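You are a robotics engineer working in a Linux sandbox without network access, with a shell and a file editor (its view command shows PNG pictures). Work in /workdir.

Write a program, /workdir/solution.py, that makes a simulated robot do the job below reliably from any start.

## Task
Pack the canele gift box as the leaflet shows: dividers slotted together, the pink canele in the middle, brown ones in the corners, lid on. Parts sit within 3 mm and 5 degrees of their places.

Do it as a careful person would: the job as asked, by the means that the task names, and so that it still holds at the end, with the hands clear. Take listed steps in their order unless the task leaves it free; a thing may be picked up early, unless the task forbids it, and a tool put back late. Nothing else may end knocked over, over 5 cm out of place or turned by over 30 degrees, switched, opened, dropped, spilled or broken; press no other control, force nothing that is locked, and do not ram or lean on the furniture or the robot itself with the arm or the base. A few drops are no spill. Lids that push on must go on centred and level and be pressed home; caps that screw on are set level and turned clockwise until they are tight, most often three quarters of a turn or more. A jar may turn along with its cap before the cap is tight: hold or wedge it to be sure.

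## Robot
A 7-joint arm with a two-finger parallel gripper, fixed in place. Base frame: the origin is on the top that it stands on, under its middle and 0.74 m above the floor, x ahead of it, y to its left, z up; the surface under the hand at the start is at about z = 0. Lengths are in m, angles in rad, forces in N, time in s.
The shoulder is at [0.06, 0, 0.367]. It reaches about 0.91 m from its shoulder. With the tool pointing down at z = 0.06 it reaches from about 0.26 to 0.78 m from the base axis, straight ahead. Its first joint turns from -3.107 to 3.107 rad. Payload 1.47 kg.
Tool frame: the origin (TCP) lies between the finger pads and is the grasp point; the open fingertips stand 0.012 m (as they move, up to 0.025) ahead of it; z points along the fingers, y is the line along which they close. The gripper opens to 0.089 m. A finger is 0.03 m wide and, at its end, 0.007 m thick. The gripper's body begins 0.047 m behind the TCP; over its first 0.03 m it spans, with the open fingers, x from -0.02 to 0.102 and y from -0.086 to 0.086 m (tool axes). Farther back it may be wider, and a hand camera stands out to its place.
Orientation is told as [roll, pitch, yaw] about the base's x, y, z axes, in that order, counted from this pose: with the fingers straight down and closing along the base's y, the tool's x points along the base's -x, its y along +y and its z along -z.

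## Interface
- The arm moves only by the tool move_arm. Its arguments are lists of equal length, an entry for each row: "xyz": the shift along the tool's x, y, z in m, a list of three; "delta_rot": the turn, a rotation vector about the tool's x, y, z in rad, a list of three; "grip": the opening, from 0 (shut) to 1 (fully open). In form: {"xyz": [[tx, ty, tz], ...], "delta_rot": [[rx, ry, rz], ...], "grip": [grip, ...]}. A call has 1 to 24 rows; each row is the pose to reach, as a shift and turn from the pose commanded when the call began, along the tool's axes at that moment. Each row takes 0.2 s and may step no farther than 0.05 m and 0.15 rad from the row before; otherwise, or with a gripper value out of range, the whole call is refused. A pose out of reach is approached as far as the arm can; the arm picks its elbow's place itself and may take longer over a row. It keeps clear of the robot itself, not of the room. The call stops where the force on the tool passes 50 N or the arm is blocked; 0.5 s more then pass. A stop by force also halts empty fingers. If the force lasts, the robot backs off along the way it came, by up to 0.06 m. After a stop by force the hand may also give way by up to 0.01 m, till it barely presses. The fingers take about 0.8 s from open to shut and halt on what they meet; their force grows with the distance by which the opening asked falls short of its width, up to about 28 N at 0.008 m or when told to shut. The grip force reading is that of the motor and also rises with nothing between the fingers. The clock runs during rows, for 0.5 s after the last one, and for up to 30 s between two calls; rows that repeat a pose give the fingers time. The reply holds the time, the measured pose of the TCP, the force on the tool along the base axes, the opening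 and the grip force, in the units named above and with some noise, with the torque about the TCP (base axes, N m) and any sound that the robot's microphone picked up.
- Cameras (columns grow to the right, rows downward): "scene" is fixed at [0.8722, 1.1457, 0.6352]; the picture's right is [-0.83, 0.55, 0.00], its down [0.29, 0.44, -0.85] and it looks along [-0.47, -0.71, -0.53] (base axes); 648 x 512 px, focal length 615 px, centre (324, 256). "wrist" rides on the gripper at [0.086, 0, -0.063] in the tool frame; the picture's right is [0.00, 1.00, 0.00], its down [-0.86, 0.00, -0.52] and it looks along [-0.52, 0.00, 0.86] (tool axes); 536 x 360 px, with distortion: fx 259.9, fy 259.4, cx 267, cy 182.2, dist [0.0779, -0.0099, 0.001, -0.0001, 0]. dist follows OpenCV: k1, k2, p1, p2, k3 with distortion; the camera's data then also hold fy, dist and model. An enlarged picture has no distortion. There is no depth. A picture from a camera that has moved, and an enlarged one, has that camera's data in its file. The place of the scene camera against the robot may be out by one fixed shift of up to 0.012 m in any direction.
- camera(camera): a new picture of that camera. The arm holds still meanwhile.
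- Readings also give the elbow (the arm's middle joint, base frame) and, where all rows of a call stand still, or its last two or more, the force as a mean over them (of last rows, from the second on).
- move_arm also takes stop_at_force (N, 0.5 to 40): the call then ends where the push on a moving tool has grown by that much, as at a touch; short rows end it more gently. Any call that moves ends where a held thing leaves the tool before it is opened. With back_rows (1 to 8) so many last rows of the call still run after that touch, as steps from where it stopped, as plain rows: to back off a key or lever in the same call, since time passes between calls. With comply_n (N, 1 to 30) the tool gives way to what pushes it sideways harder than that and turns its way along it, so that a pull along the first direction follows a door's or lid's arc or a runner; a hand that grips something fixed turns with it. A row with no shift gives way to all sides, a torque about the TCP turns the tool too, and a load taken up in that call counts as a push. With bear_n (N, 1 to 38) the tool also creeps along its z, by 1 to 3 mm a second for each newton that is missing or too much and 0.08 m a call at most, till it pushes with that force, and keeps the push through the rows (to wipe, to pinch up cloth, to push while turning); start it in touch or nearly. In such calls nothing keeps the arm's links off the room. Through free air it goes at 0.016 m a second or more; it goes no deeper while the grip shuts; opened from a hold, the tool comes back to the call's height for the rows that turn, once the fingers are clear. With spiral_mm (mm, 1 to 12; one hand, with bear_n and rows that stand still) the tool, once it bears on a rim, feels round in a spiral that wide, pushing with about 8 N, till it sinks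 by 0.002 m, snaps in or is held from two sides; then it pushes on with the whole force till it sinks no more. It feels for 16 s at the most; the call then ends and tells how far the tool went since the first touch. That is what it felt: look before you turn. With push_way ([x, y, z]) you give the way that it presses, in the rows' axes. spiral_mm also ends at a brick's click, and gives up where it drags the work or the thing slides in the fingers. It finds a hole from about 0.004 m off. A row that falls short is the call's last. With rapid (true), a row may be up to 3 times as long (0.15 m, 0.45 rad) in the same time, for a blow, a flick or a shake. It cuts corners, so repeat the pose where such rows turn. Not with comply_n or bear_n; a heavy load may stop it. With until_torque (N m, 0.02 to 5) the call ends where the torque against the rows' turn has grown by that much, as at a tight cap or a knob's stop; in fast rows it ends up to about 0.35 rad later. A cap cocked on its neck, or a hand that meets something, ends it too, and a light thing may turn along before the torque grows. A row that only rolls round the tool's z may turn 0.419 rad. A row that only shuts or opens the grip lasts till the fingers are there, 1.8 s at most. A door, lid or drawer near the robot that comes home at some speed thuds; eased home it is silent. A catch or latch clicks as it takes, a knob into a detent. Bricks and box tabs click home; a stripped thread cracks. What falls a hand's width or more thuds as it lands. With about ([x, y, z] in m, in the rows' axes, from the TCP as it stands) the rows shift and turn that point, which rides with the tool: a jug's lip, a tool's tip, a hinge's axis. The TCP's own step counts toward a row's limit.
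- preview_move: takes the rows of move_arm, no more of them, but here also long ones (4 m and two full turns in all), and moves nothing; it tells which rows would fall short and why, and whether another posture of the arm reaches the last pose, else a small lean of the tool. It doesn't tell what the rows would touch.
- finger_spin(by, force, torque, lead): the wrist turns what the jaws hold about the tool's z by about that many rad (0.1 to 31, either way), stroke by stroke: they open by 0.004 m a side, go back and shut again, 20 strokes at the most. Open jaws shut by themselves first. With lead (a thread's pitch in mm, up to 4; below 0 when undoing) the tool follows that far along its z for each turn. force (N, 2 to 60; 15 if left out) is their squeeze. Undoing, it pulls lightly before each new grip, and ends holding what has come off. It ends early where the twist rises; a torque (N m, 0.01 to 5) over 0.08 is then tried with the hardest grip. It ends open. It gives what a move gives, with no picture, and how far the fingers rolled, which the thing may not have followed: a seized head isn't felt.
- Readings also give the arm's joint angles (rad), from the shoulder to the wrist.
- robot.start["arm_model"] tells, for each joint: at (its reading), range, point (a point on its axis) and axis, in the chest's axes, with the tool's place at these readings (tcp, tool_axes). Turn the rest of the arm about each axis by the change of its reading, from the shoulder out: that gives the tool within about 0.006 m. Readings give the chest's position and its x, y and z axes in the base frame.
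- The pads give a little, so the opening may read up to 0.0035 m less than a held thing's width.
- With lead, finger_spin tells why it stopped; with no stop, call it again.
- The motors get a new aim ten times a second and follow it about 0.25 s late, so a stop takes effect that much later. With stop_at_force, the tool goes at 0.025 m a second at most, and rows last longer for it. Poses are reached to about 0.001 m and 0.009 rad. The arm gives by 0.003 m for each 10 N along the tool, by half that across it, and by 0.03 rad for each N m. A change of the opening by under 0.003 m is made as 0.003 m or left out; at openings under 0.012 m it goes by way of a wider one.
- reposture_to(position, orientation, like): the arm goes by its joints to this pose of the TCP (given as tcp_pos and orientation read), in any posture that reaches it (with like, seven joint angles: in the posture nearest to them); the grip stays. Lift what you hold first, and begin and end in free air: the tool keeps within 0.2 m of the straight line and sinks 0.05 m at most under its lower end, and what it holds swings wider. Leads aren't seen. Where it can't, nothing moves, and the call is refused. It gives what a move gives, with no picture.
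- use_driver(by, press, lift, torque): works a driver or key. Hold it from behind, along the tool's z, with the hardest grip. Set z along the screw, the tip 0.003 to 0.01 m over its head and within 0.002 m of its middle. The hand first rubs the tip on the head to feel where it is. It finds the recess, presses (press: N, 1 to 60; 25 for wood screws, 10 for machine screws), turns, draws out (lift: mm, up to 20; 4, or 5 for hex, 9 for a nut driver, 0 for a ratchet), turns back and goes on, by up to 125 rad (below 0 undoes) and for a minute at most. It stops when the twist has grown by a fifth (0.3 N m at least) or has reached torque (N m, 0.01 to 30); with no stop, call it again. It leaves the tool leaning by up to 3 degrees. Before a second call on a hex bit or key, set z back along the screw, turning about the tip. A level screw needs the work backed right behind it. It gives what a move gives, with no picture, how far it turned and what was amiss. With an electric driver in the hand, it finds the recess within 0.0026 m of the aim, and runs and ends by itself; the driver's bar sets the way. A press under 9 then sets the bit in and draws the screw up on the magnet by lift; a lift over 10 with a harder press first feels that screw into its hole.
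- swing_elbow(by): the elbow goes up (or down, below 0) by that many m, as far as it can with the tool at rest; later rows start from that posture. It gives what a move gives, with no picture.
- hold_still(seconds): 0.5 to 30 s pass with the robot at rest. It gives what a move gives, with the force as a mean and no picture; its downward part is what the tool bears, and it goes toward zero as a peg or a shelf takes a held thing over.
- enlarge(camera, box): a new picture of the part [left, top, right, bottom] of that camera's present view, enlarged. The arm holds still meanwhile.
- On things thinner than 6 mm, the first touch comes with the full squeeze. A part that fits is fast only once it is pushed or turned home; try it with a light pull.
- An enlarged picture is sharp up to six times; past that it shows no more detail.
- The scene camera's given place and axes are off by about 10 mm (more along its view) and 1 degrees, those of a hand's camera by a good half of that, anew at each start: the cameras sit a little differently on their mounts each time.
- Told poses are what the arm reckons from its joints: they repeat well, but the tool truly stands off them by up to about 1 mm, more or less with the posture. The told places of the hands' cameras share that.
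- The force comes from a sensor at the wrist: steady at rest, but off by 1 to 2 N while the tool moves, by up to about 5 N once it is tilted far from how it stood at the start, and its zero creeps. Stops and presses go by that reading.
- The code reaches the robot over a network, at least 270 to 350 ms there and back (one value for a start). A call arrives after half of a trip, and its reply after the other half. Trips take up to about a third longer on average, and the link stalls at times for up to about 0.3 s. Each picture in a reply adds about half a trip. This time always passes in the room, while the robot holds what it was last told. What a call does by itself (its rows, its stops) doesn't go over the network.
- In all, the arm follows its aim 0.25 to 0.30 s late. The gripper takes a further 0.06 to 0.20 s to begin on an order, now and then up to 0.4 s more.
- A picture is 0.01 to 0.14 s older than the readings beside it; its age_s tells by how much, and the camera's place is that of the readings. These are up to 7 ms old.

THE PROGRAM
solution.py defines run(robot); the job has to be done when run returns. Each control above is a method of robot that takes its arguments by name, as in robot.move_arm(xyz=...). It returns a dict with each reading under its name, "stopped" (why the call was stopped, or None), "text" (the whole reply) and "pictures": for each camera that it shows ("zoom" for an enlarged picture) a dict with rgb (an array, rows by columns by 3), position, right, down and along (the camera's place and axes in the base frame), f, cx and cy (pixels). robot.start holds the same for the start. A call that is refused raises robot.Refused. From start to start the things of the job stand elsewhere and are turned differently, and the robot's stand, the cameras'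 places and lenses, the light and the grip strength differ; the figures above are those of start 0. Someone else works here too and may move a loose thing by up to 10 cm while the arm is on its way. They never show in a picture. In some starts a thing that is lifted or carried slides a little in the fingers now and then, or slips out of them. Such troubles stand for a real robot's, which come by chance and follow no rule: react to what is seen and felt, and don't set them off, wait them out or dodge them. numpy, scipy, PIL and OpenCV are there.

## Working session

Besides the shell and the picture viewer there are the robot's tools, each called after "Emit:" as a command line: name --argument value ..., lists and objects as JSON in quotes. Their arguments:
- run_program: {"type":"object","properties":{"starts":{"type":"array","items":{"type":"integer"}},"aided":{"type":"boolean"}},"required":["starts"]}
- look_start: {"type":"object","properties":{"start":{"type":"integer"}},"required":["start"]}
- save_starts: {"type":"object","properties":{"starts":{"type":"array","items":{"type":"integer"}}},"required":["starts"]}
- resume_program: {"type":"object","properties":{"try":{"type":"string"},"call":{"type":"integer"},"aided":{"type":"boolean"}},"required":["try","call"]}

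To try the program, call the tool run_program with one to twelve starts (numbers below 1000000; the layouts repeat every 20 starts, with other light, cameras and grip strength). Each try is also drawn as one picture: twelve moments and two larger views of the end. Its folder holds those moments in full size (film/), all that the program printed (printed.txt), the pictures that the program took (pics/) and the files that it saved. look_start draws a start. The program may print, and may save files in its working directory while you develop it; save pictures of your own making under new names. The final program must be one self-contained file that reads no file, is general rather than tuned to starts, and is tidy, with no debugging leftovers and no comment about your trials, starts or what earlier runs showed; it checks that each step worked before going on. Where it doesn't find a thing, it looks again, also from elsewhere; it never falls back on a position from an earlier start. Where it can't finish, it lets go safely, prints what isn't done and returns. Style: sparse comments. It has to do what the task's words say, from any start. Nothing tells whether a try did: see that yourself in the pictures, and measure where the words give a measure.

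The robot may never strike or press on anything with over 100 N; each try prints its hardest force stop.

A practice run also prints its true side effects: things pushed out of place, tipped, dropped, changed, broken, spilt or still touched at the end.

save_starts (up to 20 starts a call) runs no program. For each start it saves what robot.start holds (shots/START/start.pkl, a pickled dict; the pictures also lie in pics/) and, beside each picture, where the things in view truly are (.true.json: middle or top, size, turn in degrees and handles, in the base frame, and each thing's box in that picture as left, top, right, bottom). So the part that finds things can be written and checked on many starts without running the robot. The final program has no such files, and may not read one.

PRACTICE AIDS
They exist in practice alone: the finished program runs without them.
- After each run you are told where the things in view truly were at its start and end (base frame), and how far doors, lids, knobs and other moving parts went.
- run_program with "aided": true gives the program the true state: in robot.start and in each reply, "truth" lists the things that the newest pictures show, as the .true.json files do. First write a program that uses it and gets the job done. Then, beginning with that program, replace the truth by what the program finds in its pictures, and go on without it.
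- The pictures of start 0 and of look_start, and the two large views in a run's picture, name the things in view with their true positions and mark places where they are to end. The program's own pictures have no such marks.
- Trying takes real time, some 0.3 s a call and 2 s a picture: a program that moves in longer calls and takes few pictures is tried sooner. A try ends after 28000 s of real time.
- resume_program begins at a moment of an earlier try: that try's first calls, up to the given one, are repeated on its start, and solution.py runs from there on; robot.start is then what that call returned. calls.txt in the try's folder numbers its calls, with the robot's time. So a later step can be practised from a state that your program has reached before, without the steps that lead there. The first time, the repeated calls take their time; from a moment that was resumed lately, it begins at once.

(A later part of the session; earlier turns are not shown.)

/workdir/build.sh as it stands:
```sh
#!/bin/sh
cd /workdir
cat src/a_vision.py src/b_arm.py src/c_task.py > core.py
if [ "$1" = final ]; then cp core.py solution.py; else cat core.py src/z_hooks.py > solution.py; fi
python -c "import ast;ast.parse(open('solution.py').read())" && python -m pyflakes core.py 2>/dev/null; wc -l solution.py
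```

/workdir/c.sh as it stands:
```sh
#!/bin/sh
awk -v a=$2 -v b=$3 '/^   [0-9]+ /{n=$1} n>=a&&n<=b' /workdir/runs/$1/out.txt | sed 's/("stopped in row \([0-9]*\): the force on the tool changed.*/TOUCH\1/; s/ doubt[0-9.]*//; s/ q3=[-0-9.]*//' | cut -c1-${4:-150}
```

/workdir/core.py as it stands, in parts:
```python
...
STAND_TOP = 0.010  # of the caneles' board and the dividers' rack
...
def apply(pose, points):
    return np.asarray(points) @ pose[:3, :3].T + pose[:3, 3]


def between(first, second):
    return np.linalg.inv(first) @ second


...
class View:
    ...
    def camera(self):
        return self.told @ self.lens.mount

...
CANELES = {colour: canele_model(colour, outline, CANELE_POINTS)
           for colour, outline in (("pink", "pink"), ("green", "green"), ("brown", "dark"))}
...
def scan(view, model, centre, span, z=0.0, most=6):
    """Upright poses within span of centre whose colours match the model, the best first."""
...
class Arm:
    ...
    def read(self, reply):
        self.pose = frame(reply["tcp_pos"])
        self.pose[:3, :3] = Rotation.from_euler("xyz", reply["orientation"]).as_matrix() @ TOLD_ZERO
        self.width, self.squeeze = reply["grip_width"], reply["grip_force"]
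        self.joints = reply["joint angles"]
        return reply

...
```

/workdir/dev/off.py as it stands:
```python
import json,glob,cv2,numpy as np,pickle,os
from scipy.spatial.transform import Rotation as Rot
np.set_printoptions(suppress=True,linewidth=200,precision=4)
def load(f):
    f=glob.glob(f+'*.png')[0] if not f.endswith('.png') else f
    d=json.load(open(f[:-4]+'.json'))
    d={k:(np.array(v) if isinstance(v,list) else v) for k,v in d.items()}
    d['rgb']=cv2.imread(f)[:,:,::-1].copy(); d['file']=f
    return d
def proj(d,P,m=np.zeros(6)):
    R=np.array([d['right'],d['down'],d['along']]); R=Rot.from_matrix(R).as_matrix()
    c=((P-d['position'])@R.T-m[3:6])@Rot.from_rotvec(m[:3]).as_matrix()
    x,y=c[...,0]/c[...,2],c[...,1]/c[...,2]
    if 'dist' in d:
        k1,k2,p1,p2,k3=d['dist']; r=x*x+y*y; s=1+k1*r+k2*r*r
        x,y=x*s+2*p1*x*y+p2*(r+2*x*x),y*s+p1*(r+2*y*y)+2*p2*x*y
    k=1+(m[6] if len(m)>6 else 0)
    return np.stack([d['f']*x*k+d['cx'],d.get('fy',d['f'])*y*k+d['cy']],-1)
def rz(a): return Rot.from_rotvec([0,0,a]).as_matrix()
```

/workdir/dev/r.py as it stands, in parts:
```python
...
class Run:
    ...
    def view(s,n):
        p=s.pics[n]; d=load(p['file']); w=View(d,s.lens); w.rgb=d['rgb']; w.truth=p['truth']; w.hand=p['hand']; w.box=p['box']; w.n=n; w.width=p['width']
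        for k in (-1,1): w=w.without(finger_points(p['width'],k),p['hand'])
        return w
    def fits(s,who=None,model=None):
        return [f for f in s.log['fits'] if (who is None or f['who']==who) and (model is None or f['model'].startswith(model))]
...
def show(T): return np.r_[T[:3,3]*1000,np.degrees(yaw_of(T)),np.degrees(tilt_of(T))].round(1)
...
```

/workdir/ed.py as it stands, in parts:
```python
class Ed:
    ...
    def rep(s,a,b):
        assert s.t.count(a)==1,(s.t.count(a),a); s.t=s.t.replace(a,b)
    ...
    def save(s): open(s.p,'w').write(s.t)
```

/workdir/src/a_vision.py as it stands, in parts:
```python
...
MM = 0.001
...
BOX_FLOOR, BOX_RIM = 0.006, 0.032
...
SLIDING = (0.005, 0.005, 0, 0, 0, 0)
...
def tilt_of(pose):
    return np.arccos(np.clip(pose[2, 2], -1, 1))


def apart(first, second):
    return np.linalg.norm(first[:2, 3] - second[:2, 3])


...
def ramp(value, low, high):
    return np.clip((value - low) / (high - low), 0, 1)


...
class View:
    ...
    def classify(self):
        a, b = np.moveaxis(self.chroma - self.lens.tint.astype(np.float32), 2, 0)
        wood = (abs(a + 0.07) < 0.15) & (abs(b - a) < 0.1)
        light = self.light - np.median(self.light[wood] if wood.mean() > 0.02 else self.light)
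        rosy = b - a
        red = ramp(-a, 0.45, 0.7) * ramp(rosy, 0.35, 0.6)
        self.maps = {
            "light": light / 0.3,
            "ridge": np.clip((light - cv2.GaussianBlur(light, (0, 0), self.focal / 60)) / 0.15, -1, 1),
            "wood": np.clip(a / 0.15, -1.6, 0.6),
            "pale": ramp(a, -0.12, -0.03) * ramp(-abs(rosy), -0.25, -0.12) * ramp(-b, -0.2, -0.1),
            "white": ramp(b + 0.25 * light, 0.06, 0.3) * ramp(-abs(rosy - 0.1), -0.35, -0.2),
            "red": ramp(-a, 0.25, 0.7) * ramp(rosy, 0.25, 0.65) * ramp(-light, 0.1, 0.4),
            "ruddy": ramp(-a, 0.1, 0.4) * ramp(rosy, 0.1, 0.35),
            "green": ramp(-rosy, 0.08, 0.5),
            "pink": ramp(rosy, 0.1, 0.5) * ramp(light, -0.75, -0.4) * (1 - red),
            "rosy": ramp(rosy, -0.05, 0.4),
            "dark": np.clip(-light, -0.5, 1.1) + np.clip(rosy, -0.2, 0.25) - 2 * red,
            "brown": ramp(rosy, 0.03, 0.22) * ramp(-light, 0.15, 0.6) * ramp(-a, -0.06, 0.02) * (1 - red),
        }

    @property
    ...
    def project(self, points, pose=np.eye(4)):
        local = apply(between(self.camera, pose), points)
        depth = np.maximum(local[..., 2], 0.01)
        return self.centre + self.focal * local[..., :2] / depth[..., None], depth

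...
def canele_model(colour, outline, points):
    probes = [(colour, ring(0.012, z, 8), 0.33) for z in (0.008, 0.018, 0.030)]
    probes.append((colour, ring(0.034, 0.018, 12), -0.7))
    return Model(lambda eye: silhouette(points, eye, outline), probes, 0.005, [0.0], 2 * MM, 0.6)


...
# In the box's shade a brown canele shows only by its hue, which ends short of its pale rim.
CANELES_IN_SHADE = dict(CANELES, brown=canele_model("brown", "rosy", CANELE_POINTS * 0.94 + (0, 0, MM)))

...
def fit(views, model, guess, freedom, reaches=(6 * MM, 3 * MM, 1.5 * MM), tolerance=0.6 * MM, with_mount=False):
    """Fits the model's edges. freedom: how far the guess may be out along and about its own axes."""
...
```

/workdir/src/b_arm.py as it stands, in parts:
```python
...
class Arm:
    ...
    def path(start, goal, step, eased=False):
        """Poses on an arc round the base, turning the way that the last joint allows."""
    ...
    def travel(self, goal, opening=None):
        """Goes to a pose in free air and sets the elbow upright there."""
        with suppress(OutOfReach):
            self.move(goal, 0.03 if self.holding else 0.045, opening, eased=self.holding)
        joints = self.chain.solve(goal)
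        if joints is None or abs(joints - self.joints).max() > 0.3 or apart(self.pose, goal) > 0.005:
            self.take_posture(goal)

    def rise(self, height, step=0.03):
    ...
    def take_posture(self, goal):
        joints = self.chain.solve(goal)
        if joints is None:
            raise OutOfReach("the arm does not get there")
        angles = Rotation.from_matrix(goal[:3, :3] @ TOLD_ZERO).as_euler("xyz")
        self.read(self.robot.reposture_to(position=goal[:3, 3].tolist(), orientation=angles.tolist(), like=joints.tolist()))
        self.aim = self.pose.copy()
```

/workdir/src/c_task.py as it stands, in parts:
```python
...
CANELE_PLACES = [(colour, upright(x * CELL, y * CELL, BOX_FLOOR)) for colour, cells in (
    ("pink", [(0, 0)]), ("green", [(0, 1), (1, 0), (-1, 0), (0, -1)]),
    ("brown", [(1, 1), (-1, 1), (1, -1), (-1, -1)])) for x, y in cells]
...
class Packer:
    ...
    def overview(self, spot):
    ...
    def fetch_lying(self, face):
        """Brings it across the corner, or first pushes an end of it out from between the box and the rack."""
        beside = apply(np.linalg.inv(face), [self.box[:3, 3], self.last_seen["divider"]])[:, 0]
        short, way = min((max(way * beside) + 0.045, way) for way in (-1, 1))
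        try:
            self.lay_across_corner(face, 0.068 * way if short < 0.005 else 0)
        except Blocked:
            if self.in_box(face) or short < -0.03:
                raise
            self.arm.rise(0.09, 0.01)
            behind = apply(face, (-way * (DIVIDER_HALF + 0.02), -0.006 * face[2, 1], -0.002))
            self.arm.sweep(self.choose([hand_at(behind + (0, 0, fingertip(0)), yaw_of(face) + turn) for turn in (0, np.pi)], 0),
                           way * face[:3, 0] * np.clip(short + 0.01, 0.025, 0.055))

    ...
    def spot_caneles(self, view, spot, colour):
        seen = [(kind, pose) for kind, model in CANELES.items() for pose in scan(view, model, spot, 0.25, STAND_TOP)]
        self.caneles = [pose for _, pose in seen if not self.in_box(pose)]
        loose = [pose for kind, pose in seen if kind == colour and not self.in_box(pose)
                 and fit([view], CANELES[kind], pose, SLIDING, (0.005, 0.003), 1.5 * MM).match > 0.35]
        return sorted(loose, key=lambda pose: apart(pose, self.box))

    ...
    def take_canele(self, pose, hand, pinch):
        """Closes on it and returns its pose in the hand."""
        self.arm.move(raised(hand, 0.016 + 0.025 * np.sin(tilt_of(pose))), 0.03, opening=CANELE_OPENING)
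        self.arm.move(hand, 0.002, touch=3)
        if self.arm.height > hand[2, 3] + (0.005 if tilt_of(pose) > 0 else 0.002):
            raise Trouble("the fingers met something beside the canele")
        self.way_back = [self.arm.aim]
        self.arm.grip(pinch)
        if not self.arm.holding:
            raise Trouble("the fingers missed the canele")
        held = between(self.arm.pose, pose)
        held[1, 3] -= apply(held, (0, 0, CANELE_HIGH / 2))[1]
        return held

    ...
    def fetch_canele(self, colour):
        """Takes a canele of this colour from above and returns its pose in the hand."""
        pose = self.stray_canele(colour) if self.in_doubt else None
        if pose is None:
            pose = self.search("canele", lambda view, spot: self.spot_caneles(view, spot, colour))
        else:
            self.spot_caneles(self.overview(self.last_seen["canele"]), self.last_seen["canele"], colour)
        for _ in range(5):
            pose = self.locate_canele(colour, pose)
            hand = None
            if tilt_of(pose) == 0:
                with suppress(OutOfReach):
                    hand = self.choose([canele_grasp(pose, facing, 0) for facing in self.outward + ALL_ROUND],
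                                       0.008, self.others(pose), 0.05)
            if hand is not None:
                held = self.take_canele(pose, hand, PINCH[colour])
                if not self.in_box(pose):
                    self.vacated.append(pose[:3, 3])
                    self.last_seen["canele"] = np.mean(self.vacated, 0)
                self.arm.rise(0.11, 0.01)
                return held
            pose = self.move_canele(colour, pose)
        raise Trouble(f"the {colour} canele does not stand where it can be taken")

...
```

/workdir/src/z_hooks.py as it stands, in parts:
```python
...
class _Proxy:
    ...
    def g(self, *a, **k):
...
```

```bash
cd /workdir && cat > dev/h4.py <<'E'
from r import *
R=Run('034_start31')
for n in (114,116,137,139,160,162,200):
    w=R.view(n)
    spot=w.camera[:3,3]*[1,1,0]
    print(n,R.pics[n]['who'],[(k,show(p)[:2].tolist()) for k,m in CANELES.items() for p in scan(w,m,np.array([.44,.2,0]),0.25,STAND_TOP)])
E
python dev/h4.py; ./c.sh 034_start31 215 232 140 | grep -v "fit#\| repo "
```

```text
114 ['pack_canele', 'fetch_canele', 'search', 'overview'] [('pink', [402.0, 264.0]), ('green', [402.0, 132.0]), ('green', [400.0, 208.0]), ('green', [460.0, -14.0]), ('green', [474.0, 128.0]), ('brown', [322.0, 206.0]), ('brown', [322.0, 128.0]), ('brown', [400.0, 52.0]), ('brown', [324.0, 54.0])]
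116 ['pack_canele', 'fetch_canele', 'search', 'overview'] [('pink', [402.0, 266.0]), ('green', [474.0, 130.0]), ('green', [458.0, -16.0]), ('green', [404.0, 204.0]), ('green', [398.0, 132.0]), ('brown', [324.0, 206.0]), ('brown', [322.0, 128.0]), ('brown', [322.0, 54.0]), ('brown', [400.0, 54.0])]
137 ['pack_canele', 'fetch_canele', 'search', 'overview'] [('pink', [402.0, 264.0]), ('green', [398.0, 206.0]), ('green', [400.0, 132.0]), ('green', [460.0, -14.0]), ('green', [474.0, 128.0]), ('brown', [322.0, 206.0]), ('brown', [322.0, 128.0]), ('brown', [400.0, 52.0]), ('brown', [328.0, 58.0])]
139 ['pack_canele', 'fetch_canele', 'search', 'overview'] [('pink', [398.0, 266.0]), ('green', [474.0, 130.0]), ('green', [458.0, -14.0]), ('green', [400.0, 206.0]), ('green', [398.0, 132.0]), ('brown', [324.0, 206.0]), ('brown', [322.0, 130.0]), ('brown', [322.0, 54.0]), ('brown', [400.0, 52.0])]
160 ['pack_canele', 'fetch_canele', 'search', 'overview'] [('pink', [402.0, 264.0]), ('green', [404.0, 134.0]), ('green', [460.0, -12.0]), ('green', [464.0, 208.0]), ('green', [474.0, 128.0]), ('brown', [322.0, 206.0]), ('brown', [322.0, 128.0]), ('brown', [400.0, 52.0]), ('brown', [328.0, 58.0])]
162 ['pack_canele', 'fetch_canele', 'search', 'overview'] [('pink', [398.0, 262.0]), ('green', [464.0, 206.0]), ('green', [474.0, 130.0]), ('green', [458.0, -14.0]), ('green', [398.0, 132.0]), ('brown', [324.0, 206.0]), ('brown', [324.0, 128.0]), ('brown', [322.0, 54.0]), ('brown', [400.0, 52.0])]
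200 ['pack_canele', 'fetch_canele', 'search', 'overview'] []
   215 move t369 [414.2 266.6  82.2] F[-0.2, 0.1, -0.2] w35.5/33.1 g4.9 q=0.4,-0.0,2.3,0.0,0.4,0.5 e0.61  
   216 move t371 [414.4 266.4  68. ] F[-0.1, 0.2, -0.2] w35.5/33.1 g4.8 q=0.5,-0.0,2.3,0.0,0.4,0.5 e0.61 touch3 
   217 move t373 [413.9 266.3  62.7] F[-0.1, 0.1, -0.2] w35.5/33.1 g4.5 q=0.5,-0.0,2.3,0.0,0.3,0.5 e0.61 touch2.5 
   218 move t374 [413.8 266.2  62.6] F[-0.1, 0.1, 0.1] w41.3/41.0 g0.0 q=0.5,-0.0,2.3,0.0,0.3,0.5 e0.60  
   219 move t376 [414.1 266.6  82.3] F[-0.1, 0.2, -0.1] w41.3/41.0 g0.0 q=0.4,-0.0,2.3,0.0,0.4,0.5 e0.61  
   220 move t377 [413.7 266.8 122.6] F[-0.1, 0.1, -0.1] w41.3/41.0 g0.0 q=0.3,-0.0,2.3,0.0,0.5,0.5 e0.63  
   221 move t378 [414.  265.8 142.2] F[-0.3, 0.1, 0.0] w41.3/41.0 g0.1 q=0.2,-0.0,2.3,0.0,0.6,0.5 e0.64  
   222 move t381 [365.7 224.7 111.4] F[-0.9, 0.1, 0.2] w41.3/43.0 g0.1 q=0.2,-0.5,2.8,-0.5,-0.2,0.5 e0.65  
   225 move t386 [400.4 269.4 102. ] F[0.4, 0.0, 0.0] w41.3/43.0 g0.1 q=0.4,-0.4,2.2,0.4,0.7,0.3 e0.61  
   228 move t390 [413.2 269.7 118.9] F[0.0, -0.2, 0.1] w41.3/43.0 g0.1 q=0.3,-0.1,2.3,0.5,0.5,1.2 e0.63  
   LOCATED [416.9 247.7 17.0 y4.9 t87.7] m0.61 ('err', array([0.4, 0.1, 0.7]), 'true', [0.415, 0.266, 0.017], 'tilt', 94)
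STEP move_canele pink
   230 move t396 [413.4 289.6  77.6] F[-0.2, 0.6, 0.0] w41.3/43.0 g0.0 q=0.5,0.2,2.3,-0.3,0.4,-0.6 e0.61  
   231 move t397 [412.5 290.3  76. ] F[-0.2, 0.0, 0.2] w41.3/43.0 g0.1 q=0.5,0.3,2.3,-0.3,0.4,-0.8 e0.61  
   232 move t402 [413.6 290.4  37. ] F[-0.2, 0.0, 0.1] w41.3/43.0 g0.1 q=0.6,0.2,2.2,-0.3,0.3,-0.7 e0.58 touch3 
```

```bash
cd /workdir && cp -r src src_v6 && python - <<'E'
from ed import Ed
e=Ed('src/b_arm.py')
e.rep('''        """Goes to a pose in free air and sets the elbow upright there."""''','''        """Goes to a pose in free air and, where it can, sets the elbow upright there."""''')
e.rep('''        if joints is None or abs(joints - self.joints).max() > 0.3 or apart(self.pose, goal) > 0.005:
            self.take_posture(goal)
''','''        if apart(self.pose, goal) > 0.005:
            self.take_posture(goal)
        elif joints is not None and abs(joints - self.joints).max() > 0.3:
            with suppress(self.robot.Refused):
                self.take_posture(goal)
''')
e.save()
e=Ed('src/a_vision.py')
e.rep('''* ramp(-a, -0.06, 0.02) * (1 - red),
''','''* ramp(-a, -0.06, 0.02) * (1 - red),
            "shaded brown": ramp(rosy, 0.12, 0.3) * ramp(-light, -0.25, 0.05) * (1 - red),
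''')
e.rep('''brown=canele_model("brown", "rosy",''','''brown=canele_model("shaded brown", "rosy",''')
e.save()
e=Ed('src/c_task.py')
e.rep("(0.005 if tilt_of(pose) > 0 else 0.002)","(0.008 if tilt_of(pose) > 0 else 0.002)")
e.rep('''        else:
            self.spot_caneles(self.overview(self.last_seen["canele"]), self.last_seen["canele"], colour)
''','''        if not any(pose is other for other in self.caneles):
            board = self.last_seen.get("canele", pose[:3, 3])
            self.spot_caneles(self.overview(board), board, colour)
''')
e.rep('''[self.box[:3, 3], self.last_seen["divider"]])''','''[self.box[:3, 3], self.last_seen.get("divider", self.box[:3, 3])])''')
e.save()
E
./build.sh; cat > dev/h5.py <<'E'
from r import *
res={}
for d in sorted(glob.glob('/workdir/runs/0[23]*_start*')):
    name=os.path.basename(d)
    if name[:3] not in ('023','024','025','028','034') or not os.path.exists(d+'/log.pkl'): continue
    R=Run(name)
    for n,p in R.pics.items():
        if not ('look_down_on' in p['who']) or not p['truth'] or p['box'] is None: continue
        w=R.view(n)
        cells=[(c,w.box@pl) for c,pl in CANELE_PLACES]
        dist=lambda x: np.linalg.norm(w.project(np.zeros((1,3)),x[1])[0]-np.array(w.light.shape[::-1])/2)
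        c,cell=min(cells,key=dist)
        if dist((c,cell))>120: continue
        T=[t for t in w.truth if t['name'].endswith(' canele') and np.linalg.norm(np.array(t['centre'])[:2]-cell[:2,3])<0.02]
        kind=T[0]['name'][:5] if T else 'empty'
        if T and T[0]['tilt']>3: continue
        m=CANELES_IN_SHADE['brown']
        r3=scan(w,m._replace(probes=m.probes[:3]),cell[:2,3],0.012,BOX_FLOOR,1); r4=scan(w,m,cell[:2,3],0.02,BOX_FLOOR,1)
        ok=bool(r3) and max(fit([w],m,g,SLIDING,tolerance=MM).match for g in (cell,r3[0]))>0.58
        res.setdefault(kind,[]).append((bool(r3),bool(r4),ok,name,n))
for k,v in res.items(): print(k,len(v),[sum(x[i] for x in v) for i in range(3)],[x for x in v if (k=='plain')!=x[2] or (k=='plain')!=x[1]][:8])
E
python dev/h5.py
```

```text
1649 solution.py
berry 49 [0, 0, 0] []
match 207 [0, 0, 0] []
plain 196 [196, 196, np.int64(196)] []
empty 62 [0, 0, 0] []
```

```bash
cd /workdir && python mkres.py 034_start31 565 'P.packed = dict(enumerate(CANELE_PLACES)); P.vacated = [np.array([0.4, 0.13, 0.01])]; P.disturbed = True; P.last_seen["canele"] = P.vacated[0]
def step():
    P.in_doubt = True; P.pack_lid()
P.persist(step); print("DONE")'
```

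```text
1649 solution.py
```

Emit:
resume_program --try "034_start31" --call 565 --aided true

```text
start 31: the program ran to its end; ended at 1211 s after 133 calls; force stops 0; side effects: none; picture: runs/036_start31/film.png
truly, at the start (base frame, m): paulownia box middle [0.402, 0.385, 0.016], turned 95.0 degrees; box divider middle [0.386, 0.53, 0.023], turned 173.0 degrees; box divider middle [0.39, 0.564, 0.023], turned 173.0 degrees; box divider middle [0.394, 0.598, 0.023], turned 173.0 degrees; box divider middle [0.398, 0.632, 0.023], turned 173.0 degrees; plain canele middle [0.325, 0.055, 0.029], turned 90.0 degrees; plain canele middle [0.325, 0.13, 0.029], turned 107.0 degrees; plain canele middle [0.325, 0.205, 0.029], turned 124.0 degrees; plain canele middle [0.4, 0.055, 0.029], turned 141.0 degrees; matcha canele middle [0.4, 0.13, 0.029], turned 158.0 degrees; matcha canele middle [0.4, 0.205, 0.029], turned 175.0 degrees; matcha canele middle [0.456, -0.023, 0.017], turned 165.0 degrees; matcha canele middle [0.475, 0.13, 0.029], turned -151.0 degrees; berry canele middle [0.475, 0.205, 0.029], turned -134.0 degrees; wooden box lid middle [0.407, 0.77, 0.036], turned 92.0 degrees; canele board middle [0.4, 0.13, 0.005], turned 90.0 degrees
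truly, at the end (base frame, m): paulownia box middle [0.403, 0.391, 0.016], turned 95.0 degrees; wooden box lid middle [0.404, 0.392, 0.042], turned 95.0 degrees; canele box leaflet middle [0.159, 0.408, 0.133], turned 88.0 degrees; divider board middle [0.391, 0.58, 0.01], turned 83.0 degrees; canele board middle [0.4, 0.13, 0.005], turned 90.0 degrees
T 665 pack_lid the move was stopped: stopped in row 5: the held thing left the tool; the commanded pose is now the measured one
DONE
off 0.9 0.9 1.4 0.9 0.7 1.4 0.7 0.7 0.5 calls 698
```

```bash
cd /workdir && ./build.sh && python - <<'E'
import ast,re
src=open('core.py').read(); t=ast.parse(src)
names=set()
for n in ast.walk(t):
    if isinstance(n,(ast.FunctionDef,ast.ClassDef)): names.add(n.name)
for n in t.body:
    if isinstance(n,ast.Assign):
        for x in ast.walk(n.targets[0]):
            if isinstance(x,ast.Name): names.add(x.id)
    if isinstance(n,(ast.Import,ast.ImportFrom)):
        for a in n.names: names.add(a.asname or a.name)
names|=set(re.findall(r'self\.(\w+)',src))
print([n for n in names if len(re.findall(r'\b'+n+r'\b',src))<2])
print([m for m in re.findall(r'^            "([a-z ]+)":',src,re.M) if src.count('"'+m+'"')<2])
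print([(i+1,len(l)) for i,l in enumerate(src.split('\n')) if len(l)>125])
E
```

```text
1649 solution.py
['run']
[]
[(563, 131), (1073, 135), (1074, 136), (1103, 128), (1168, 131), (1389, 126), (1392, 129), (1479, 126)]
```

Emit:
run_program --starts '[120,121,122,123,124,125,126,127,128,129]' --aided true

```text
start 120: the program ran to its end; ended at 616 s after 356 calls; force stops 0; side effects: none; picture: runs/037_start120/film.png
truly, at the start (base frame, m): paulownia box middle [0.476, 0.33, 0.016], turned 98.0 degrees; box divider middle [0.493, 0.472, 0.023], turned -178.0 degrees; box divider middle [0.492, 0.506, 0.023], turned -178.0 degrees; box divider middle [0.491, 0.54, 0.023], turned -178.0 degrees; box divider middle [0.49, 0.574, 0.023], turned -178.0 degrees; plain canele middle [0.375, 0.005, 0.029], turned 90.0 degrees; plain canele middle [0.375, 0.08, 0.029], turned 107.0 degrees; plain canele middle [0.375, 0.155, 0.029], turned 124.0 degrees; plain canele middle [0.45, 0.005, 0.029], turned 141.0 degrees; matcha canele middle [0.45, 0.08, 0.029], turned 158.0 degrees; matcha canele middle [0.45, 0.155, 0.029], turned 175.0 degrees; matcha canele middle [0.525, 0.005, 0.029], turned -168.0 degrees; matcha canele middle [0.525, 0.08, 0.029], turned -151.0 degrees; berry canele middle [0.525, 0.155, 0.029], turned -134.0 degrees; wooden box lid middle [0.396, 0.738, 0.036], turned 25.0 degrees; canele box leaflet middle [0.21, 0.372, 0.133], turned 90.0 degrees
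truly, at the end (base frame, m): paulownia box middle [0.477, 0.329, 0.016], turned 97.0 degrees; wooden box lid middle [0.476, 0.329, 0.042], turned -83.0 degrees; canele box leaflet middle [0.21, 0.372, 0.133], turned 90.0 degrees; divider board middle [0.491, 0.522, 0.01], turned 91.0 degrees; canele board middle [0.45, 0.08, 0.005], turned 90.0 degrees
The gift box is packed.
off 0.5 0.5 0.5 1.4 0.5 0.5 1.1 0.5 1.1 calls 356

start 121: the program ran to its end; ended at 693 s after 420 calls; force stops 0; side effects: none; picture: runs/037_start121/film.png
truly, at the start (base frame, m): paulownia box middle [0.405, 0.373, 0.016], turned 83.0 degrees; box divider middle [0.414, 0.524, 0.023], turned -174.0 degrees; box divider middle [0.41, 0.557, 0.023], turned -174.0 degrees; box divider middle [0.407, 0.591, 0.023], turned -174.0 degrees; box divider middle [0.403, 0.625, 0.023], turned -174.0 degrees; plain canele middle [0.33, 0.045, 0.029], turned 21.0 degrees; plain canele middle [0.325, 0.13, 0.029], turned 107.0 degrees; plain canele middle [0.325, 0.205, 0.029], turned 124.0 degrees; plain canele middle [0.4, 0.055, 0.029], turned 141.0 degrees; matcha canele middle [0.4, 0.13, 0.029], turned 158.0 degrees; matcha canele middle [0.4, 0.205, 0.029], turned 175.0 degrees; matcha canele middle [0.475, 0.055, 0.029], turned -168.0 degrees; matcha canele middle [0.475, 0.13, 0.029], turned -151.0 degrees; berry canele middle [0.475, 0.205, 0.029], turned -134.0 degrees; wooden box lid middle [0.396, 0.768, 0.036], turned 178.0 degrees; canele box leaflet middle [0.158, 0.382, 0.133], turned 89.0 degrees
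truly, at the end (base frame, m): paulownia box middle [0.407, 0.374, 0.016], turned 84.0 degrees; wooden box lid middle [0.407, 0.374, 0.042], turned 173.0 degrees; canele box leaflet middle [0.158, 0.382, 0.133], turned 89.0 degrees; divider board middle [0.408, 0.573, 0.01], turned 96.0 degrees; canele board middle [0.4, 0.13, 0.005], turned 90.0 degrees
T 227 pack_canele the move was stopped: stopped in row 5: the held thing left the tool; the commanded pose is now the measured one
T 274 pack_canele the move was stopped: stopped in row 9: the held thing left the tool; the commanded pose is now the measured one
The gift box is packed.
off 0.6 1.3 1.3 1.3 0.5 0.5 1.0 0.5 0.5 calls 420

start 122: the program ran to its end; ended at 764 s after 442 calls; force stops 0; side effects: none; picture: runs/037_start122/film.png
truly, at the start (base frame, m): paulownia box middle [0.405, 0.371, 0.016], turned 90.0 degrees; box divider middle [0.42, 0.529, 0.023], turned -178.0 degrees; box divider middle [0.419, 0.563, 0.023], turned -178.0 degrees; box divider middle [0.418, 0.597, 0.023], turned -178.0 degrees; box divider middle [0.417, 0.631, 0.023], turned -178.0 degrees; plain canele middle [0.325, 0.055, 0.029], turned 90.0 degrees; plain canele middle [0.325, 0.13, 0.029], turned 107.0 degrees; plain canele middle [0.325, 0.205, 0.029], turned 124.0 degrees; plain canele middle [0.4, 0.055, 0.029], turned 141.0 degrees; matcha canele middle [0.4, 0.13, 0.029], turned 158.0 degrees; matcha canele middle [0.4, 0.205, 0.029], turned 175.0 degrees; matcha canele middle [0.443, -0.017, 0.019], turned -98.0 degrees; matcha canele middle [0.475, 0.13, 0.029], turned -151.0 degrees; berry canele middle [0.475, 0.205, 0.029], turned -134.0 degrees; wooden box lid middle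 [0.312, 0.791, 0.036], turned -15.0 degrees; canele box leaflet middle [0.16, 0.402, 0.133], turned 88.0 degrees
truly, at the end (base frame, m): paulownia box middle [0.405, 0.37, 0.016], turned 90.0 degrees; wooden box lid middle [0.405, 0.37, 0.042], turned -1.0 degrees; canele box leaflet middle [0.16, 0.402, 0.133], turned 88.0 degrees; divider board middle [0.418, 0.579, 0.01], turned 92.0 degrees; canele board middle [0.4, 0.13, 0.005], turned 90.0 degrees
T 46 pack_divider the move was stopped: stopped in row 1: the held thing left the tool; the commanded pose is now the measured one
T 85 pack_divider the move was stopped: stopped in row 4: the held thing left the tool; the commanded pose is now the measured one
T 176 pack_canele the move was stopped: stopped in row 5: the held thing left the tool; the commanded pose is now the measured one
The gift box is packed.
off 1.0 0.8 1.5 1.7 1.1 1.2 1.3 1.2 0.5 calls 442

start 123: the program ran to its end; ended at 965 s after 499 calls; force stops 0; side effects: none; picture: runs/037_start123/film.png
truly, at the start (base frame, m): paulownia box middle [0.392, 0.363, 0.016], turned 92.0 degrees; box divider middle [0.4, 0.524, 0.023], turned -180.0 degrees; box divider middle [0.4, 0.558, 0.023], turned -180.0 degrees; box divider middle [0.4, 0.592, 0.023], turned -180.0 degrees; box divider middle [0.4, 0.626, 0.023], turned -180.0 degrees; plain canele middle [0.325, 0.055, 0.029], turned 90.0 degrees; plain canele middle [0.325, 0.13, 0.029], turned 107.0 degrees; plain canele middle [0.325, 0.205, 0.029], turned 124.0 degrees; plain canele middle [0.4, 0.055, 0.029], turned 141.0 degrees; matcha canele middle [0.4, 0.13, 0.029], turned 158.0 degrees; matcha canele middle [0.4, 0.205, 0.029], turned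 175.0 degrees; matcha canele middle [0.467, 0.019, 0.029], turned 25.0 degrees; matcha canele middle [0.475, 0.13, 0.029], turned -151.0 degrees; berry canele middle [0.475, 0.205, 0.029], turned -134.0 degrees; wooden box lid middle [0.351, 0.786, 0.036], turned -166.0 degrees; canele board middle [0.4, 0.13, 0.005], turned 90.0 degrees
truly, at the end (base frame, m): paulownia box middle [0.392, 0.363, 0.016], turned 92.0 degrees; wooden box lid middle [0.392, 0.363, 0.042], turned -179.0 degrees; canele box leaflet middle [0.158, 0.421, 0.133], turned 90.0 degrees; divider board middle [0.399, 0.574, 0.01], turned 90.0 degrees; canele board middle [0.4, 0.13, 0.005], turned 90.0 degrees
T 254 pack_canele the move was stopped: stopped in row 15: the held thing left the tool; the commanded pose is now the measured one
T 278 move_canele the fingers missed the canele
T 278 pack_canele the fingers missed the canele
T 301 move_canele the fingers missed the canele
T 301 pack_canele the fingers missed the canele
The gift box is packed.
off 0.6 1.4 1.4 0.6 1.0 0.7 0.7 0.9 1.5 calls 498

start 124: the program ran to its end; ended at 633 s after 341 calls; force stops 0; side effects: none; picture: runs/037_start124/film.png
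truly, at the start (base frame, m): paulownia box middle [0.483, 0.333, 0.016], turned 82.0 degrees; box divider middle [0.45, 0.474, 0.023], turned -180.0 degrees; box divider middle [0.45, 0.508, 0.023], turned -180.0 degrees; box divider middle [0.45, 0.542, 0.023], turned -180.0 degrees; box divider middle [0.45, 0.576, 0.023], turned -180.0 degrees; plain canele middle [0.375, 0.005, 0.029], turned 90.0 degrees; plain canele middle [0.375, 0.08, 0.029], turned 107.0 degrees; plain canele middle [0.375, 0.155, 0.029], turned 124.0 degrees; plain canele middle [0.45, 0.005, 0.029], turned 141.0 degrees; matcha canele middle [0.45, 0.08, 0.029], turned 158.0 degrees; matcha canele middle [0.45, 0.155, 0.029], turned 175.0 degrees; matcha canele middle [0.49, -0.064, 0.019], turned -32.0 degrees; matcha canele middle [0.525, 0.08, 0.029], turned -151.0 degrees; berry canele middle [0.525, 0.155, 0.029], turned -134.0 degrees; wooden box lid middle [0.359, 0.737, 0.036], turned 91.0 degrees; canele board middle [0.45, 0.08, 0.005], turned 90.0 degrees
truly, at the end (base frame, m): paulownia box middle [0.484, 0.335, 0.016], turned 82.0 degrees; wooden box lid middle [0.483, 0.336, 0.042], turned -8.0 degrees; canele box leaflet middle [0.214, 0.38, 0.133], turned 90.0 degrees; divider board middle [0.449, 0.524, 0.01], turned 90.0 degrees; canele board middle [0.45, 0.08, 0.005], turned 90.0 degrees
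The gift box is packed.
off 0.7 0.9 1.0 0.9 1.3 1.6 1.8 1.1 0.5 calls 341

start 125: the program ran to its end; ended at 694 s after 371 calls; force stops 0; side effects: none; picture: runs/037_start125/film.png
truly, at the start (base frame, m): paulownia box middle [0.364, 0.336, 0.016], turned 99.0 degrees; box divider middle [0.35, 0.474, 0.023], turned -180.0 degrees; box divider middle [0.35, 0.508, 0.023], turned -180.0 degrees; box divider middle [0.35, 0.542, 0.023], turned -180.0 degrees; box divider middle [0.35, 0.576, 0.023], turned -180.0 degrees; plain canele middle [0.275, 0.005, 0.029], turned 90.0 degrees; plain canele middle [0.275, 0.08, 0.029], turned 107.0 degrees; plain canele middle [0.275, 0.155, 0.029], turned 124.0 degrees; plain canele middle [0.35, 0.005, 0.029], turned 141.0 degrees; matcha canele middle [0.35, 0.08, 0.029], turned 158.0 degrees; matcha canele middle [0.356, 0.183, 0.029], turned 40.0 degrees; matcha canele middle [0.419, -0.022, 0.029], turned -79.0 degrees; matcha canele middle [0.425, 0.08, 0.029], turned -151.0 degrees; berry canele middle [0.425, 0.155, 0.029], turned -134.0 degrees; wooden box lid middle [0.315, 0.73, 0.036], turned -77.0 degrees; canele board middle [0.35, 0.08, 0.005], turned 90.0 degrees
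truly, at the end (base frame, m): paulownia box middle [0.364, 0.337, 0.016], turned 98.0 degrees; wooden box lid middle [0.364, 0.336, 0.042], turned -171.0 degrees; canele box leaflet middle [0.118, 0.38, 0.133], turned 89.0 degrees; divider board middle [0.349, 0.525, 0.01], turned 89.0 degrees; canele board middle [0.35, 0.08, 0.005], turned 90.0 degrees
The gift box is packed.
off 2.0 0.6 0.6 1.7 1.3 1.0 1.5 1.3 0.5 calls 371

start 126: the program ran to its end; ended at 757 s after 465 calls; force stops 0; side effects: none; picture: runs/037_start126/film.png
truly, at the start (base frame, m): paulownia box middle [0.368, -0.415, 0.016], turned -1.0 degrees; box divider middle [0.524, -0.4, 0.023], turned 90.0 degrees; box divider middle [0.558, -0.4, 0.023], turned 90.0 degrees; box divider middle [0.592, -0.4, 0.023], turned 90.0 degrees; box divider middle [0.626, -0.4, 0.023], turned 90.0 degrees; plain canele middle [0.055, -0.325, 0.029], turned 0.0 degrees; plain canele middle [0.13, -0.325, 0.029], turned 17.0 degrees; plain canele middle [0.205, -0.325, 0.029], turned 34.0 degrees; plain canele middle [0.055, -0.4, 0.029], turned 51.0 degrees; matcha canele middle [0.13, -0.4, 0.029], turned 68.0 degrees; matcha canele middle [0.205, -0.4, 0.029], turned 85.0 degrees; matcha canele middle [0.055, -0.475, 0.029], turned 102.0 degrees; matcha canele middle [0.13, -0.475, 0.029], turned 119.0 degrees; berry canele middle [0.205, -0.475, 0.029], turned 136.0 degrees; wooden box lid middle [0.753, -0.341, 0.036], turned -88.0 degrees; canele box leaflet middle [0.322, -0.159, 0.133], turned -1.0 degrees
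truly, at the end (base frame, m): paulownia box middle [0.366, -0.417, 0.016], turned 0.0 degrees; wooden box lid middle [0.366, -0.418, 0.042], turned 180.0 degrees; canele box leaflet middle [0.322, -0.159, 0.133], turned -1.0 degrees; divider board middle [0.574, -0.4, 0.01], turned 0.0 degrees; canele board middle [0.13, -0.4, 0.005], turned 0.0 degrees
T 291 pack_canele the move was stopped: stopped in row 10: the held thing left the tool; the commanded pose is now the measured one
The gift box is packed.
off 2.3 0.8 1.0 1.7 1.3 0.6 1.9 2.0 1.1 calls 465

start 127: the program ran to its end; ended at 760 s after 401 calls; force stops 0; side effects: none; picture: runs/037_start127/film.png
truly, at the start (base frame, m): paulownia box middle [0.354, 0.384, 0.016], turned 80.0 degrees; box divider middle [0.363, 0.526, 0.023], turned -179.0 degrees; box divider middle [0.363, 0.56, 0.023], turned -179.0 degrees; box divider middle [0.362, 0.594, 0.023], turned -179.0 degrees; box divider middle [0.361, 0.628, 0.023], turned -179.0 degrees; plain canele middle [0.275, 0.055, 0.029], turned 90.0 degrees; plain canele middle [0.275, 0.13, 0.029], turned 107.0 degrees; plain canele middle [0.275, 0.205, 0.029], turned 124.0 degrees; plain canele middle [0.35, 0.055, 0.029], turned 141.0 degrees; matcha canele middle [0.35, 0.13, 0.029], turned 158.0 degrees; matcha canele middle [0.35, 0.205, 0.029], turned 175.0 degrees; matcha canele middle [0.425, 0.055, 0.029], turned -168.0 degrees; matcha canele middle [0.425, 0.13, 0.029], turned -151.0 degrees; berry canele middle [0.425, 0.205, 0.029], turned -134.0 degrees; wooden box lid middle [0.274, 0.785, 0.036], turned 22.0 degrees; canele box leaflet middle [0.11, 0.391, 0.133], turned 92.0 degrees
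truly, at the end (base frame, m): paulownia box middle [0.354, 0.384, 0.016], turned 80.0 degrees; wooden box lid middle [0.353, 0.384, 0.042], turned -10.0 degrees; canele box leaflet middle [0.11, 0.391, 0.133], turned 92.0 degrees; divider board middle [0.362, 0.575, 0.01], turned 92.0 degrees; canele board middle [0.35, 0.13, 0.005], turned 90.0 degrees
T 204 pack_canele the move was stopped: stopped in row 11: the held thing left the tool; the commanded pose is now the measured one
The gift box is packed.
off 0.7 0.8 0.7 1.0 0.6 0.6 0.6 0.6 0.5 calls 401

start 128: the program ran to its end; ended at 677 s after 368 calls; force stops 0; side effects: none; picture: runs/037_start128/film.png
truly, at the start (base frame, m): paulownia box middle [0.463, 0.316, 0.016], turned 91.0 degrees; box divider middle [0.462, 0.474, 0.023], turned 179.0 degrees; box divider middle [0.463, 0.508, 0.023], turned 179.0 degrees; box divider middle [0.463, 0.542, 0.023], turned 179.0 degrees; box divider middle [0.463, 0.576, 0.023], turned 179.0 degrees; plain canele middle [0.375, 0.005, 0.029], turned 90.0 degrees; plain canele middle [0.375, 0.08, 0.029], turned 107.0 degrees; plain canele middle [0.375, 0.155, 0.029], turned 124.0 degrees; plain canele middle [0.45, 0.005, 0.029], turned 141.0 degrees; matcha canele middle [0.45, 0.08, 0.029], turned 158.0 degrees; matcha canele middle [0.46, 0.166, 0.029], turned 45.0 degrees; matcha canele middle [0.525, 0.005, 0.029], turned -168.0 degrees; matcha canele middle [0.525, 0.08, 0.029], turned -151.0 degrees; berry canele middle [0.525, 0.155, 0.029], turned -134.0 degrees; wooden box lid middle [0.409, 0.735, 0.036], turned -174.0 degrees; canele box leaflet middle [0.217, 0.326, 0.133], turned 89.0 degrees
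truly, at the end (base frame, m): paulownia box middle [0.559, 0.34, 0.016], turned 92.0 degrees; wooden box lid middle [0.559, 0.34, 0.042], turned -179.0 degrees; divider board middle [0.463, 0.523, 0.01], turned 89.0 degrees; canele box leaflet middle [0.217, 0.326, 0.133], turned 89.0 degrees; canele board middle [0.45, 0.08, 0.005], turned 90.0 degrees
T 16 get_bearings the box is no longer where it was
The gift box is packed.
off 1.0 0.5 1.1 1.3 0.8 0.8 1.0 0.8 0.5 calls 368

start 129: the program ran to its end; ended at 701 s after 363 calls; force stops 0; side effects: none; picture: runs/037_start129/film.png
truly, at the start (base frame, m): paulownia box middle [0.371, 0.325, 0.016], turned 86.0 degrees; box divider middle [0.367, 0.477, 0.023], turned -179.0 degrees; box divider middle [0.367, 0.511, 0.023], turned -179.0 degrees; box divider middle [0.366, 0.545, 0.023], turned -179.0 degrees; box divider middle [0.365, 0.579, 0.023], turned -179.0 degrees; plain canele middle [0.274, -0.015, 0.029], turned 77.0 degrees; plain canele middle [0.275, 0.08, 0.029], turned 107.0 degrees; plain canele middle [0.275, 0.155, 0.029], turned 124.0 degrees; plain canele middle [0.35, 0.005, 0.029], turned 141.0 degrees; matcha canele middle [0.35, 0.08, 0.029], turned 158.0 degrees; matcha canele middle [0.35, 0.155, 0.029], turned 175.0 degrees; matcha canele middle [0.425, 0.005, 0.029], turned -168.0 degrees; matcha canele middle [0.425, 0.08, 0.029], turned -151.0 degrees; berry canele middle [0.425, 0.155, 0.029], turned -134.0 degrees; wooden box lid middle [0.441, 0.733, 0.036], turned -87.0 degrees; canele board middle [0.35, 0.08, 0.005], turned 90.0 degrees
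truly, at the end (base frame, m): paulownia box middle [0.372, 0.325, 0.016], turned 86.0 degrees; wooden box lid middle [0.373, 0.325, 0.042], turned -94.0 degrees; canele box leaflet middle [0.127, 0.425, 0.133], turned 92.0 degrees; divider board middle [0.366, 0.529, 0.01], turned 92.0 degrees; canele board middle [0.35, 0.08, 0.005], turned 90.0 degrees
The gift box is packed.
off 0.8 0.8 0.6 0.6 0.7 1.6 0.9 0.7 1.1 calls 361
```

```bash
cd /workdir && cat > dev/h6.py <<'E'
from r import *
allerr=[]
for d in sorted(glob.glob('/workdir/runs/03[47]_start*')+glob.glob('/workdir/runs/028_start*')):
    R=Run(os.path.basename(d))
    F=R.fits('canele_in_cell'); by={}
    for f in F:
        k=f['n'][0]
        if k not in by or f['match']>by[k]['match']: by[k]=f
    errs=[];meas=[];true=[]
    for n,f in by.items():
        if f['match']<=0.58: continue
        nxt=[m for m in R.pics if m>n and 'inspect' in R.pics[m]['who']][0]
        B=[g for g in R.log['fits'] if g['model']=='box' and g['n']==[nxt]][-1]['pose']
        tb=[t for t in R.pics[nxt]['truth'] if t['name']=='paulownia box'][0]
        T=[t for t in R.pics[nxt]['truth'] if t['name'].endswith(' canele')]
        t=min(T,key=lambda t:np.linalg.norm(np.array(t['centre'])[:2]-f['pose'][:2,3]))
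        Bt=B.copy(); Bt[:2,3]=tb['centre'][:2]
        lm=between(B,f['pose'])[:2,3]*1000; lt=apply(np.linalg.inv(Bt),t['centre'])[:2]*1000
        c=54.4*np.round(lt/54.4); errs.append(lm-lt); meas.append(lm-c); true.append(lt-c)
    errs=np.array(errs); allerr+=list(errs)
    print(os.path.basename(d),len(errs),'meas-true mean',errs.mean(0).round(1),'sd',errs.std(0).round(1),'true mean',np.mean(true,0).round(1),'max meas %.1f true %.1f'%(np.linalg.norm(meas,axis=1).max(),np.linalg.norm(true,axis=1).max()))
print(np.mean(allerr,0),np.std(allerr,0),np.percentile(np.linalg.norm(allerr,axis=1),[50,90,99,100]))
E
python dev/h6.py
```

```text
028_start22 18 meas-true mean [ 0.  -0.3] sd [0.6 0.3] true mean [0.1 0.1] max meas 1.2 true 0.8
028_start23 22 meas-true mean [ 0.5 -0. ] sd [0.7 0.5] true mean [-0.1 -0.7] max meas 2.6 true 2.2/workdir/dev/h6.py:21: RuntimeWarning: Mean of empty slice.
  print(os.path.basename(d),len(errs),'meas-true mean',errs.mean(0).round(1),'sd',errs.std(0).round(1),'true mean',np.mean(true,0).round(1),'max meas %.1f true %.1f'%(np.linalg.norm(meas,axis=1).max(),np.linalg.norm(true,axis=1).max()))
numpy/_core/_methods.py:144: RuntimeWarning: invalid value encountered in scalar divide
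  ret = ret.dtype.type(ret / rcount)
numpy/_core/_methods.py:222: RuntimeWarning: Degrees of freedom <= 0 for slice
  ret = _var(a, axis=axis, dtype=dtype, out=out, ddof=ddof,
numpy/_core/_methods.py:180: RuntimeWarning: invalid value encountered in divide
  arrmean = um.true_divide(arrmean, div, out=arrmean,
numpy/_core/_methods.py:214: RuntimeWarning: invalid value encountered in scalar divide
  ret = ret.dtype.type(ret / rcount)
numpy/_core/fromnumeric.py:3860: RuntimeWarning: Mean of empty slice.
  return _methods._mean(a, axis=axis, dtype=dtype,
Traceback (most recent call last):
  File "/workdir/dev/h6.py", line 21, in <module>
    print(os.path.basename(d),len(errs),'meas-true mean',errs.mean(0).round(1),'sd',errs.std(0).round(1),'true mean',np.mean(true,0).round(1),'max meas %.1f true %.1f'%(np.linalg.norm(meas,axis=1).max(),np.linalg.norm(true,axis=1).max()))
                                                                                                                                                                         ~~~~~~~~~~~~~~^^^^^^^^^^^^^
numpy.exceptions.AxisError: axis 1 is out of bounds for array of dimension 1
```

```bash
cd /workdir && ./c.sh 037_start123 252 345 135 | grep -v "fit#\| repo " | grep -A7 "LOCATED\|TROUBLE move" | head -70
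```

```text
   LOCATED [440.0 302.7 36.6 y0.7 t3.1] m0.48 ('err', array([ 0.6,  0.8, 30. ]), 'true', [0.439, 0.301, 0.025], 'tilt', 180)
STEP move_canele brown
   276 move t527 [442.  301.2 105. ] F[-0.1, 0.5, 0.6] w42.9/43.0 g0.0 q=0.6,0.0,1.9,0.2,1.0,0.5 e0.58  
   277 move t529 [441.4 301.4  87.8] F[-0.3, 0.4, 0.6] w42.9/43.0 g0.0 q=0.6,0.0,1.9,0.2,0.9,0.4 e0.57 touch3 
   278 move t531 [441.3 301.2  87.8] F[0.0, 0.5, 0.6] w30.0/29.7 g0.1 q=0.6,0.0,1.9,0.2,0.9,0.4 e0.57  
TROUBLE move_canele the fingers missed the canele call 278
TROUBLE pack_canele the fingers missed the canele call 278
   279 move t532 [441.4 301.2  87.8] F[-0.3, 0.5, 0.5] w42.0/42.0 g0.0 q=0.6,0.0,1.9,0.2,0.9,0.4 e0.57  
   280 move t534 [441.3 301.3 119.5] F[-0.1, -0.1, 0.4] w42.0/42.0 g0.0 q=0.6,0.0,1.9,0.2,1.0,0.5 e0.58  
STEP pack_canele
   281 move t539 [370.7 363.1 108.4] F[-0.6, 0.4, 0.3] w42.0/43.0 g0.1 q=0.5,0.7,2.3,-0.0,0.4,-1.4 e0.60  
   282 move t540 [367.  365.6 107.5] F[-0.4, 0.4, 0.5] w42.0/43.0 g0.1 q=0.5,0.7,2.3,-0.0,0.4,-1.4 e0.60  
   285 move t547 [331.4 362.1 191.2] F[-0.5, 0.6, -0.4] w88.8/88.8 g0.2 q=0.4,-1.4,2.5,0.2,0.4,0.9 e0.63  
--
   LOCATED [439.2 303.2 35.0 y-0.7 t4.3] m0.46 ('err', array([ 0.4,  0.8, 28.4]), 'true', [0.439, 0.301, 0.025], 'tilt', 180)
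STEP move_canele brown
   299 move t570 [441.3 300.7 103.7] F[-0.2, 0.1, 0.4] w43.2/43.0 g0.0 q=0.6,0.0,1.9,0.2,1.0,0.4 e0.58  
   300 move t573 [442.2 301.5  85.7] F[-0.1, 0.2, 0.8] w43.2/43.0 g0.0 q=0.6,0.0,1.9,0.2,0.9,0.4 e0.57 touch3 
   301 move t575 [441.7 300.6  86. ] F[0.1, 0.4, 0.5] w30.0/29.7 g0.0 q=0.6,0.0,1.9,0.2,0.9,0.4 e0.57  
TROUBLE move_canele the fingers missed the canele call 301
TROUBLE pack_canele the fingers missed the canele call 301
   302 move t576 [441.7 300.6  85.9] F[0.0, 0.3, 0.5] w42.0/42.0 g0.1 q=0.6,0.0,1.9,0.2,0.9,0.4 e0.57  
   303 move t577 [441.4 300.6 120.2] F[-0.2, 0.3, 0.7] w42.0/42.0 g0.0 q=0.6,0.0,1.9,0.2,1.0,0.5 e0.58  
STEP pack_canele
   304 move t582 [370.4 363.6 108. ] F[-0.2, 0.5, 0.5] w42.0/43.0 g0.1 q=0.5,0.7,2.3,-0.0,0.4,-1.3 e0.60  
   305 move t584 [366.7 366.  107.7] F[-0.3, 0.4, 0.6] w42.0/43.0 g0.0 q=0.5,0.7,2.3,-0.0,0.4,-1.4 e0.60  
   308 move t590 [331.9 361.  190.8] F[-0.5, 0.7, -0.5] w88.8/88.8 g0.1 q=0.4,-1.4,2.5,0.3,0.4,0.9 e0.63  
--
   LOCATED [441.1 302.2 51.6 y-178.9 t165.1] m0.50 ('err', array([-1.9, -1.3,  8.7]), 'true', [0.439, 0.301, 0.025], 'tilt', 180)
STEP move_canele brown
   324 move t615 [442.5 303.   87.9] F[0.1, 0.5, 0.0] w42.9/43.0 g0.1 q=0.5,0.1,2.2,-0.1,0.5,0.1 e0.60  
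   325 move t618 [442.7 303.2  65.2] F[-0.1, 0.7, 0.0] w42.9/43.0 g0.2 q=0.5,0.0,2.2,-0.1,0.4,0.1 e0.59 touch3 
   326 move t620 [442.8 303.4  65.4] F[-0.1, 0.9, 0.5] w35.1/33.7 g3.4 q=0.5,0.0,2.2,-0.1,0.4,0.1 e0.59  
   327 move t622 [442.  302.8 135.2] F[-0.2, 0.4, -0.2] w35.1/33.7 g2.9 q=0.4,0.1,2.2,-0.0,0.6,0.1 e0.62  
   328 move t627 [473.3 141.7 141.9] F[-0.1, 0.6, -0.1] w35.1/33.7 g3.0 q=0.2,-0.3,2.4,0.1,0.6,1.6 e0.64  
   329 move t629 [473.6 137.6 142.1] F[0.1, 0.7, -0.3] w35.1/33.7 g3.3 q=0.2,-0.3,2.4,0.1,0.6,1.6 e0.64  
--
   LOCATED [472.9 147.0 33.6 y8.9 t100.7] m0.68 ('err', array([0.8, 2. , 3.2]), 'true', [0.475, 0.127, 0.027], 'tilt', 94)
STEP move_canele brown
```

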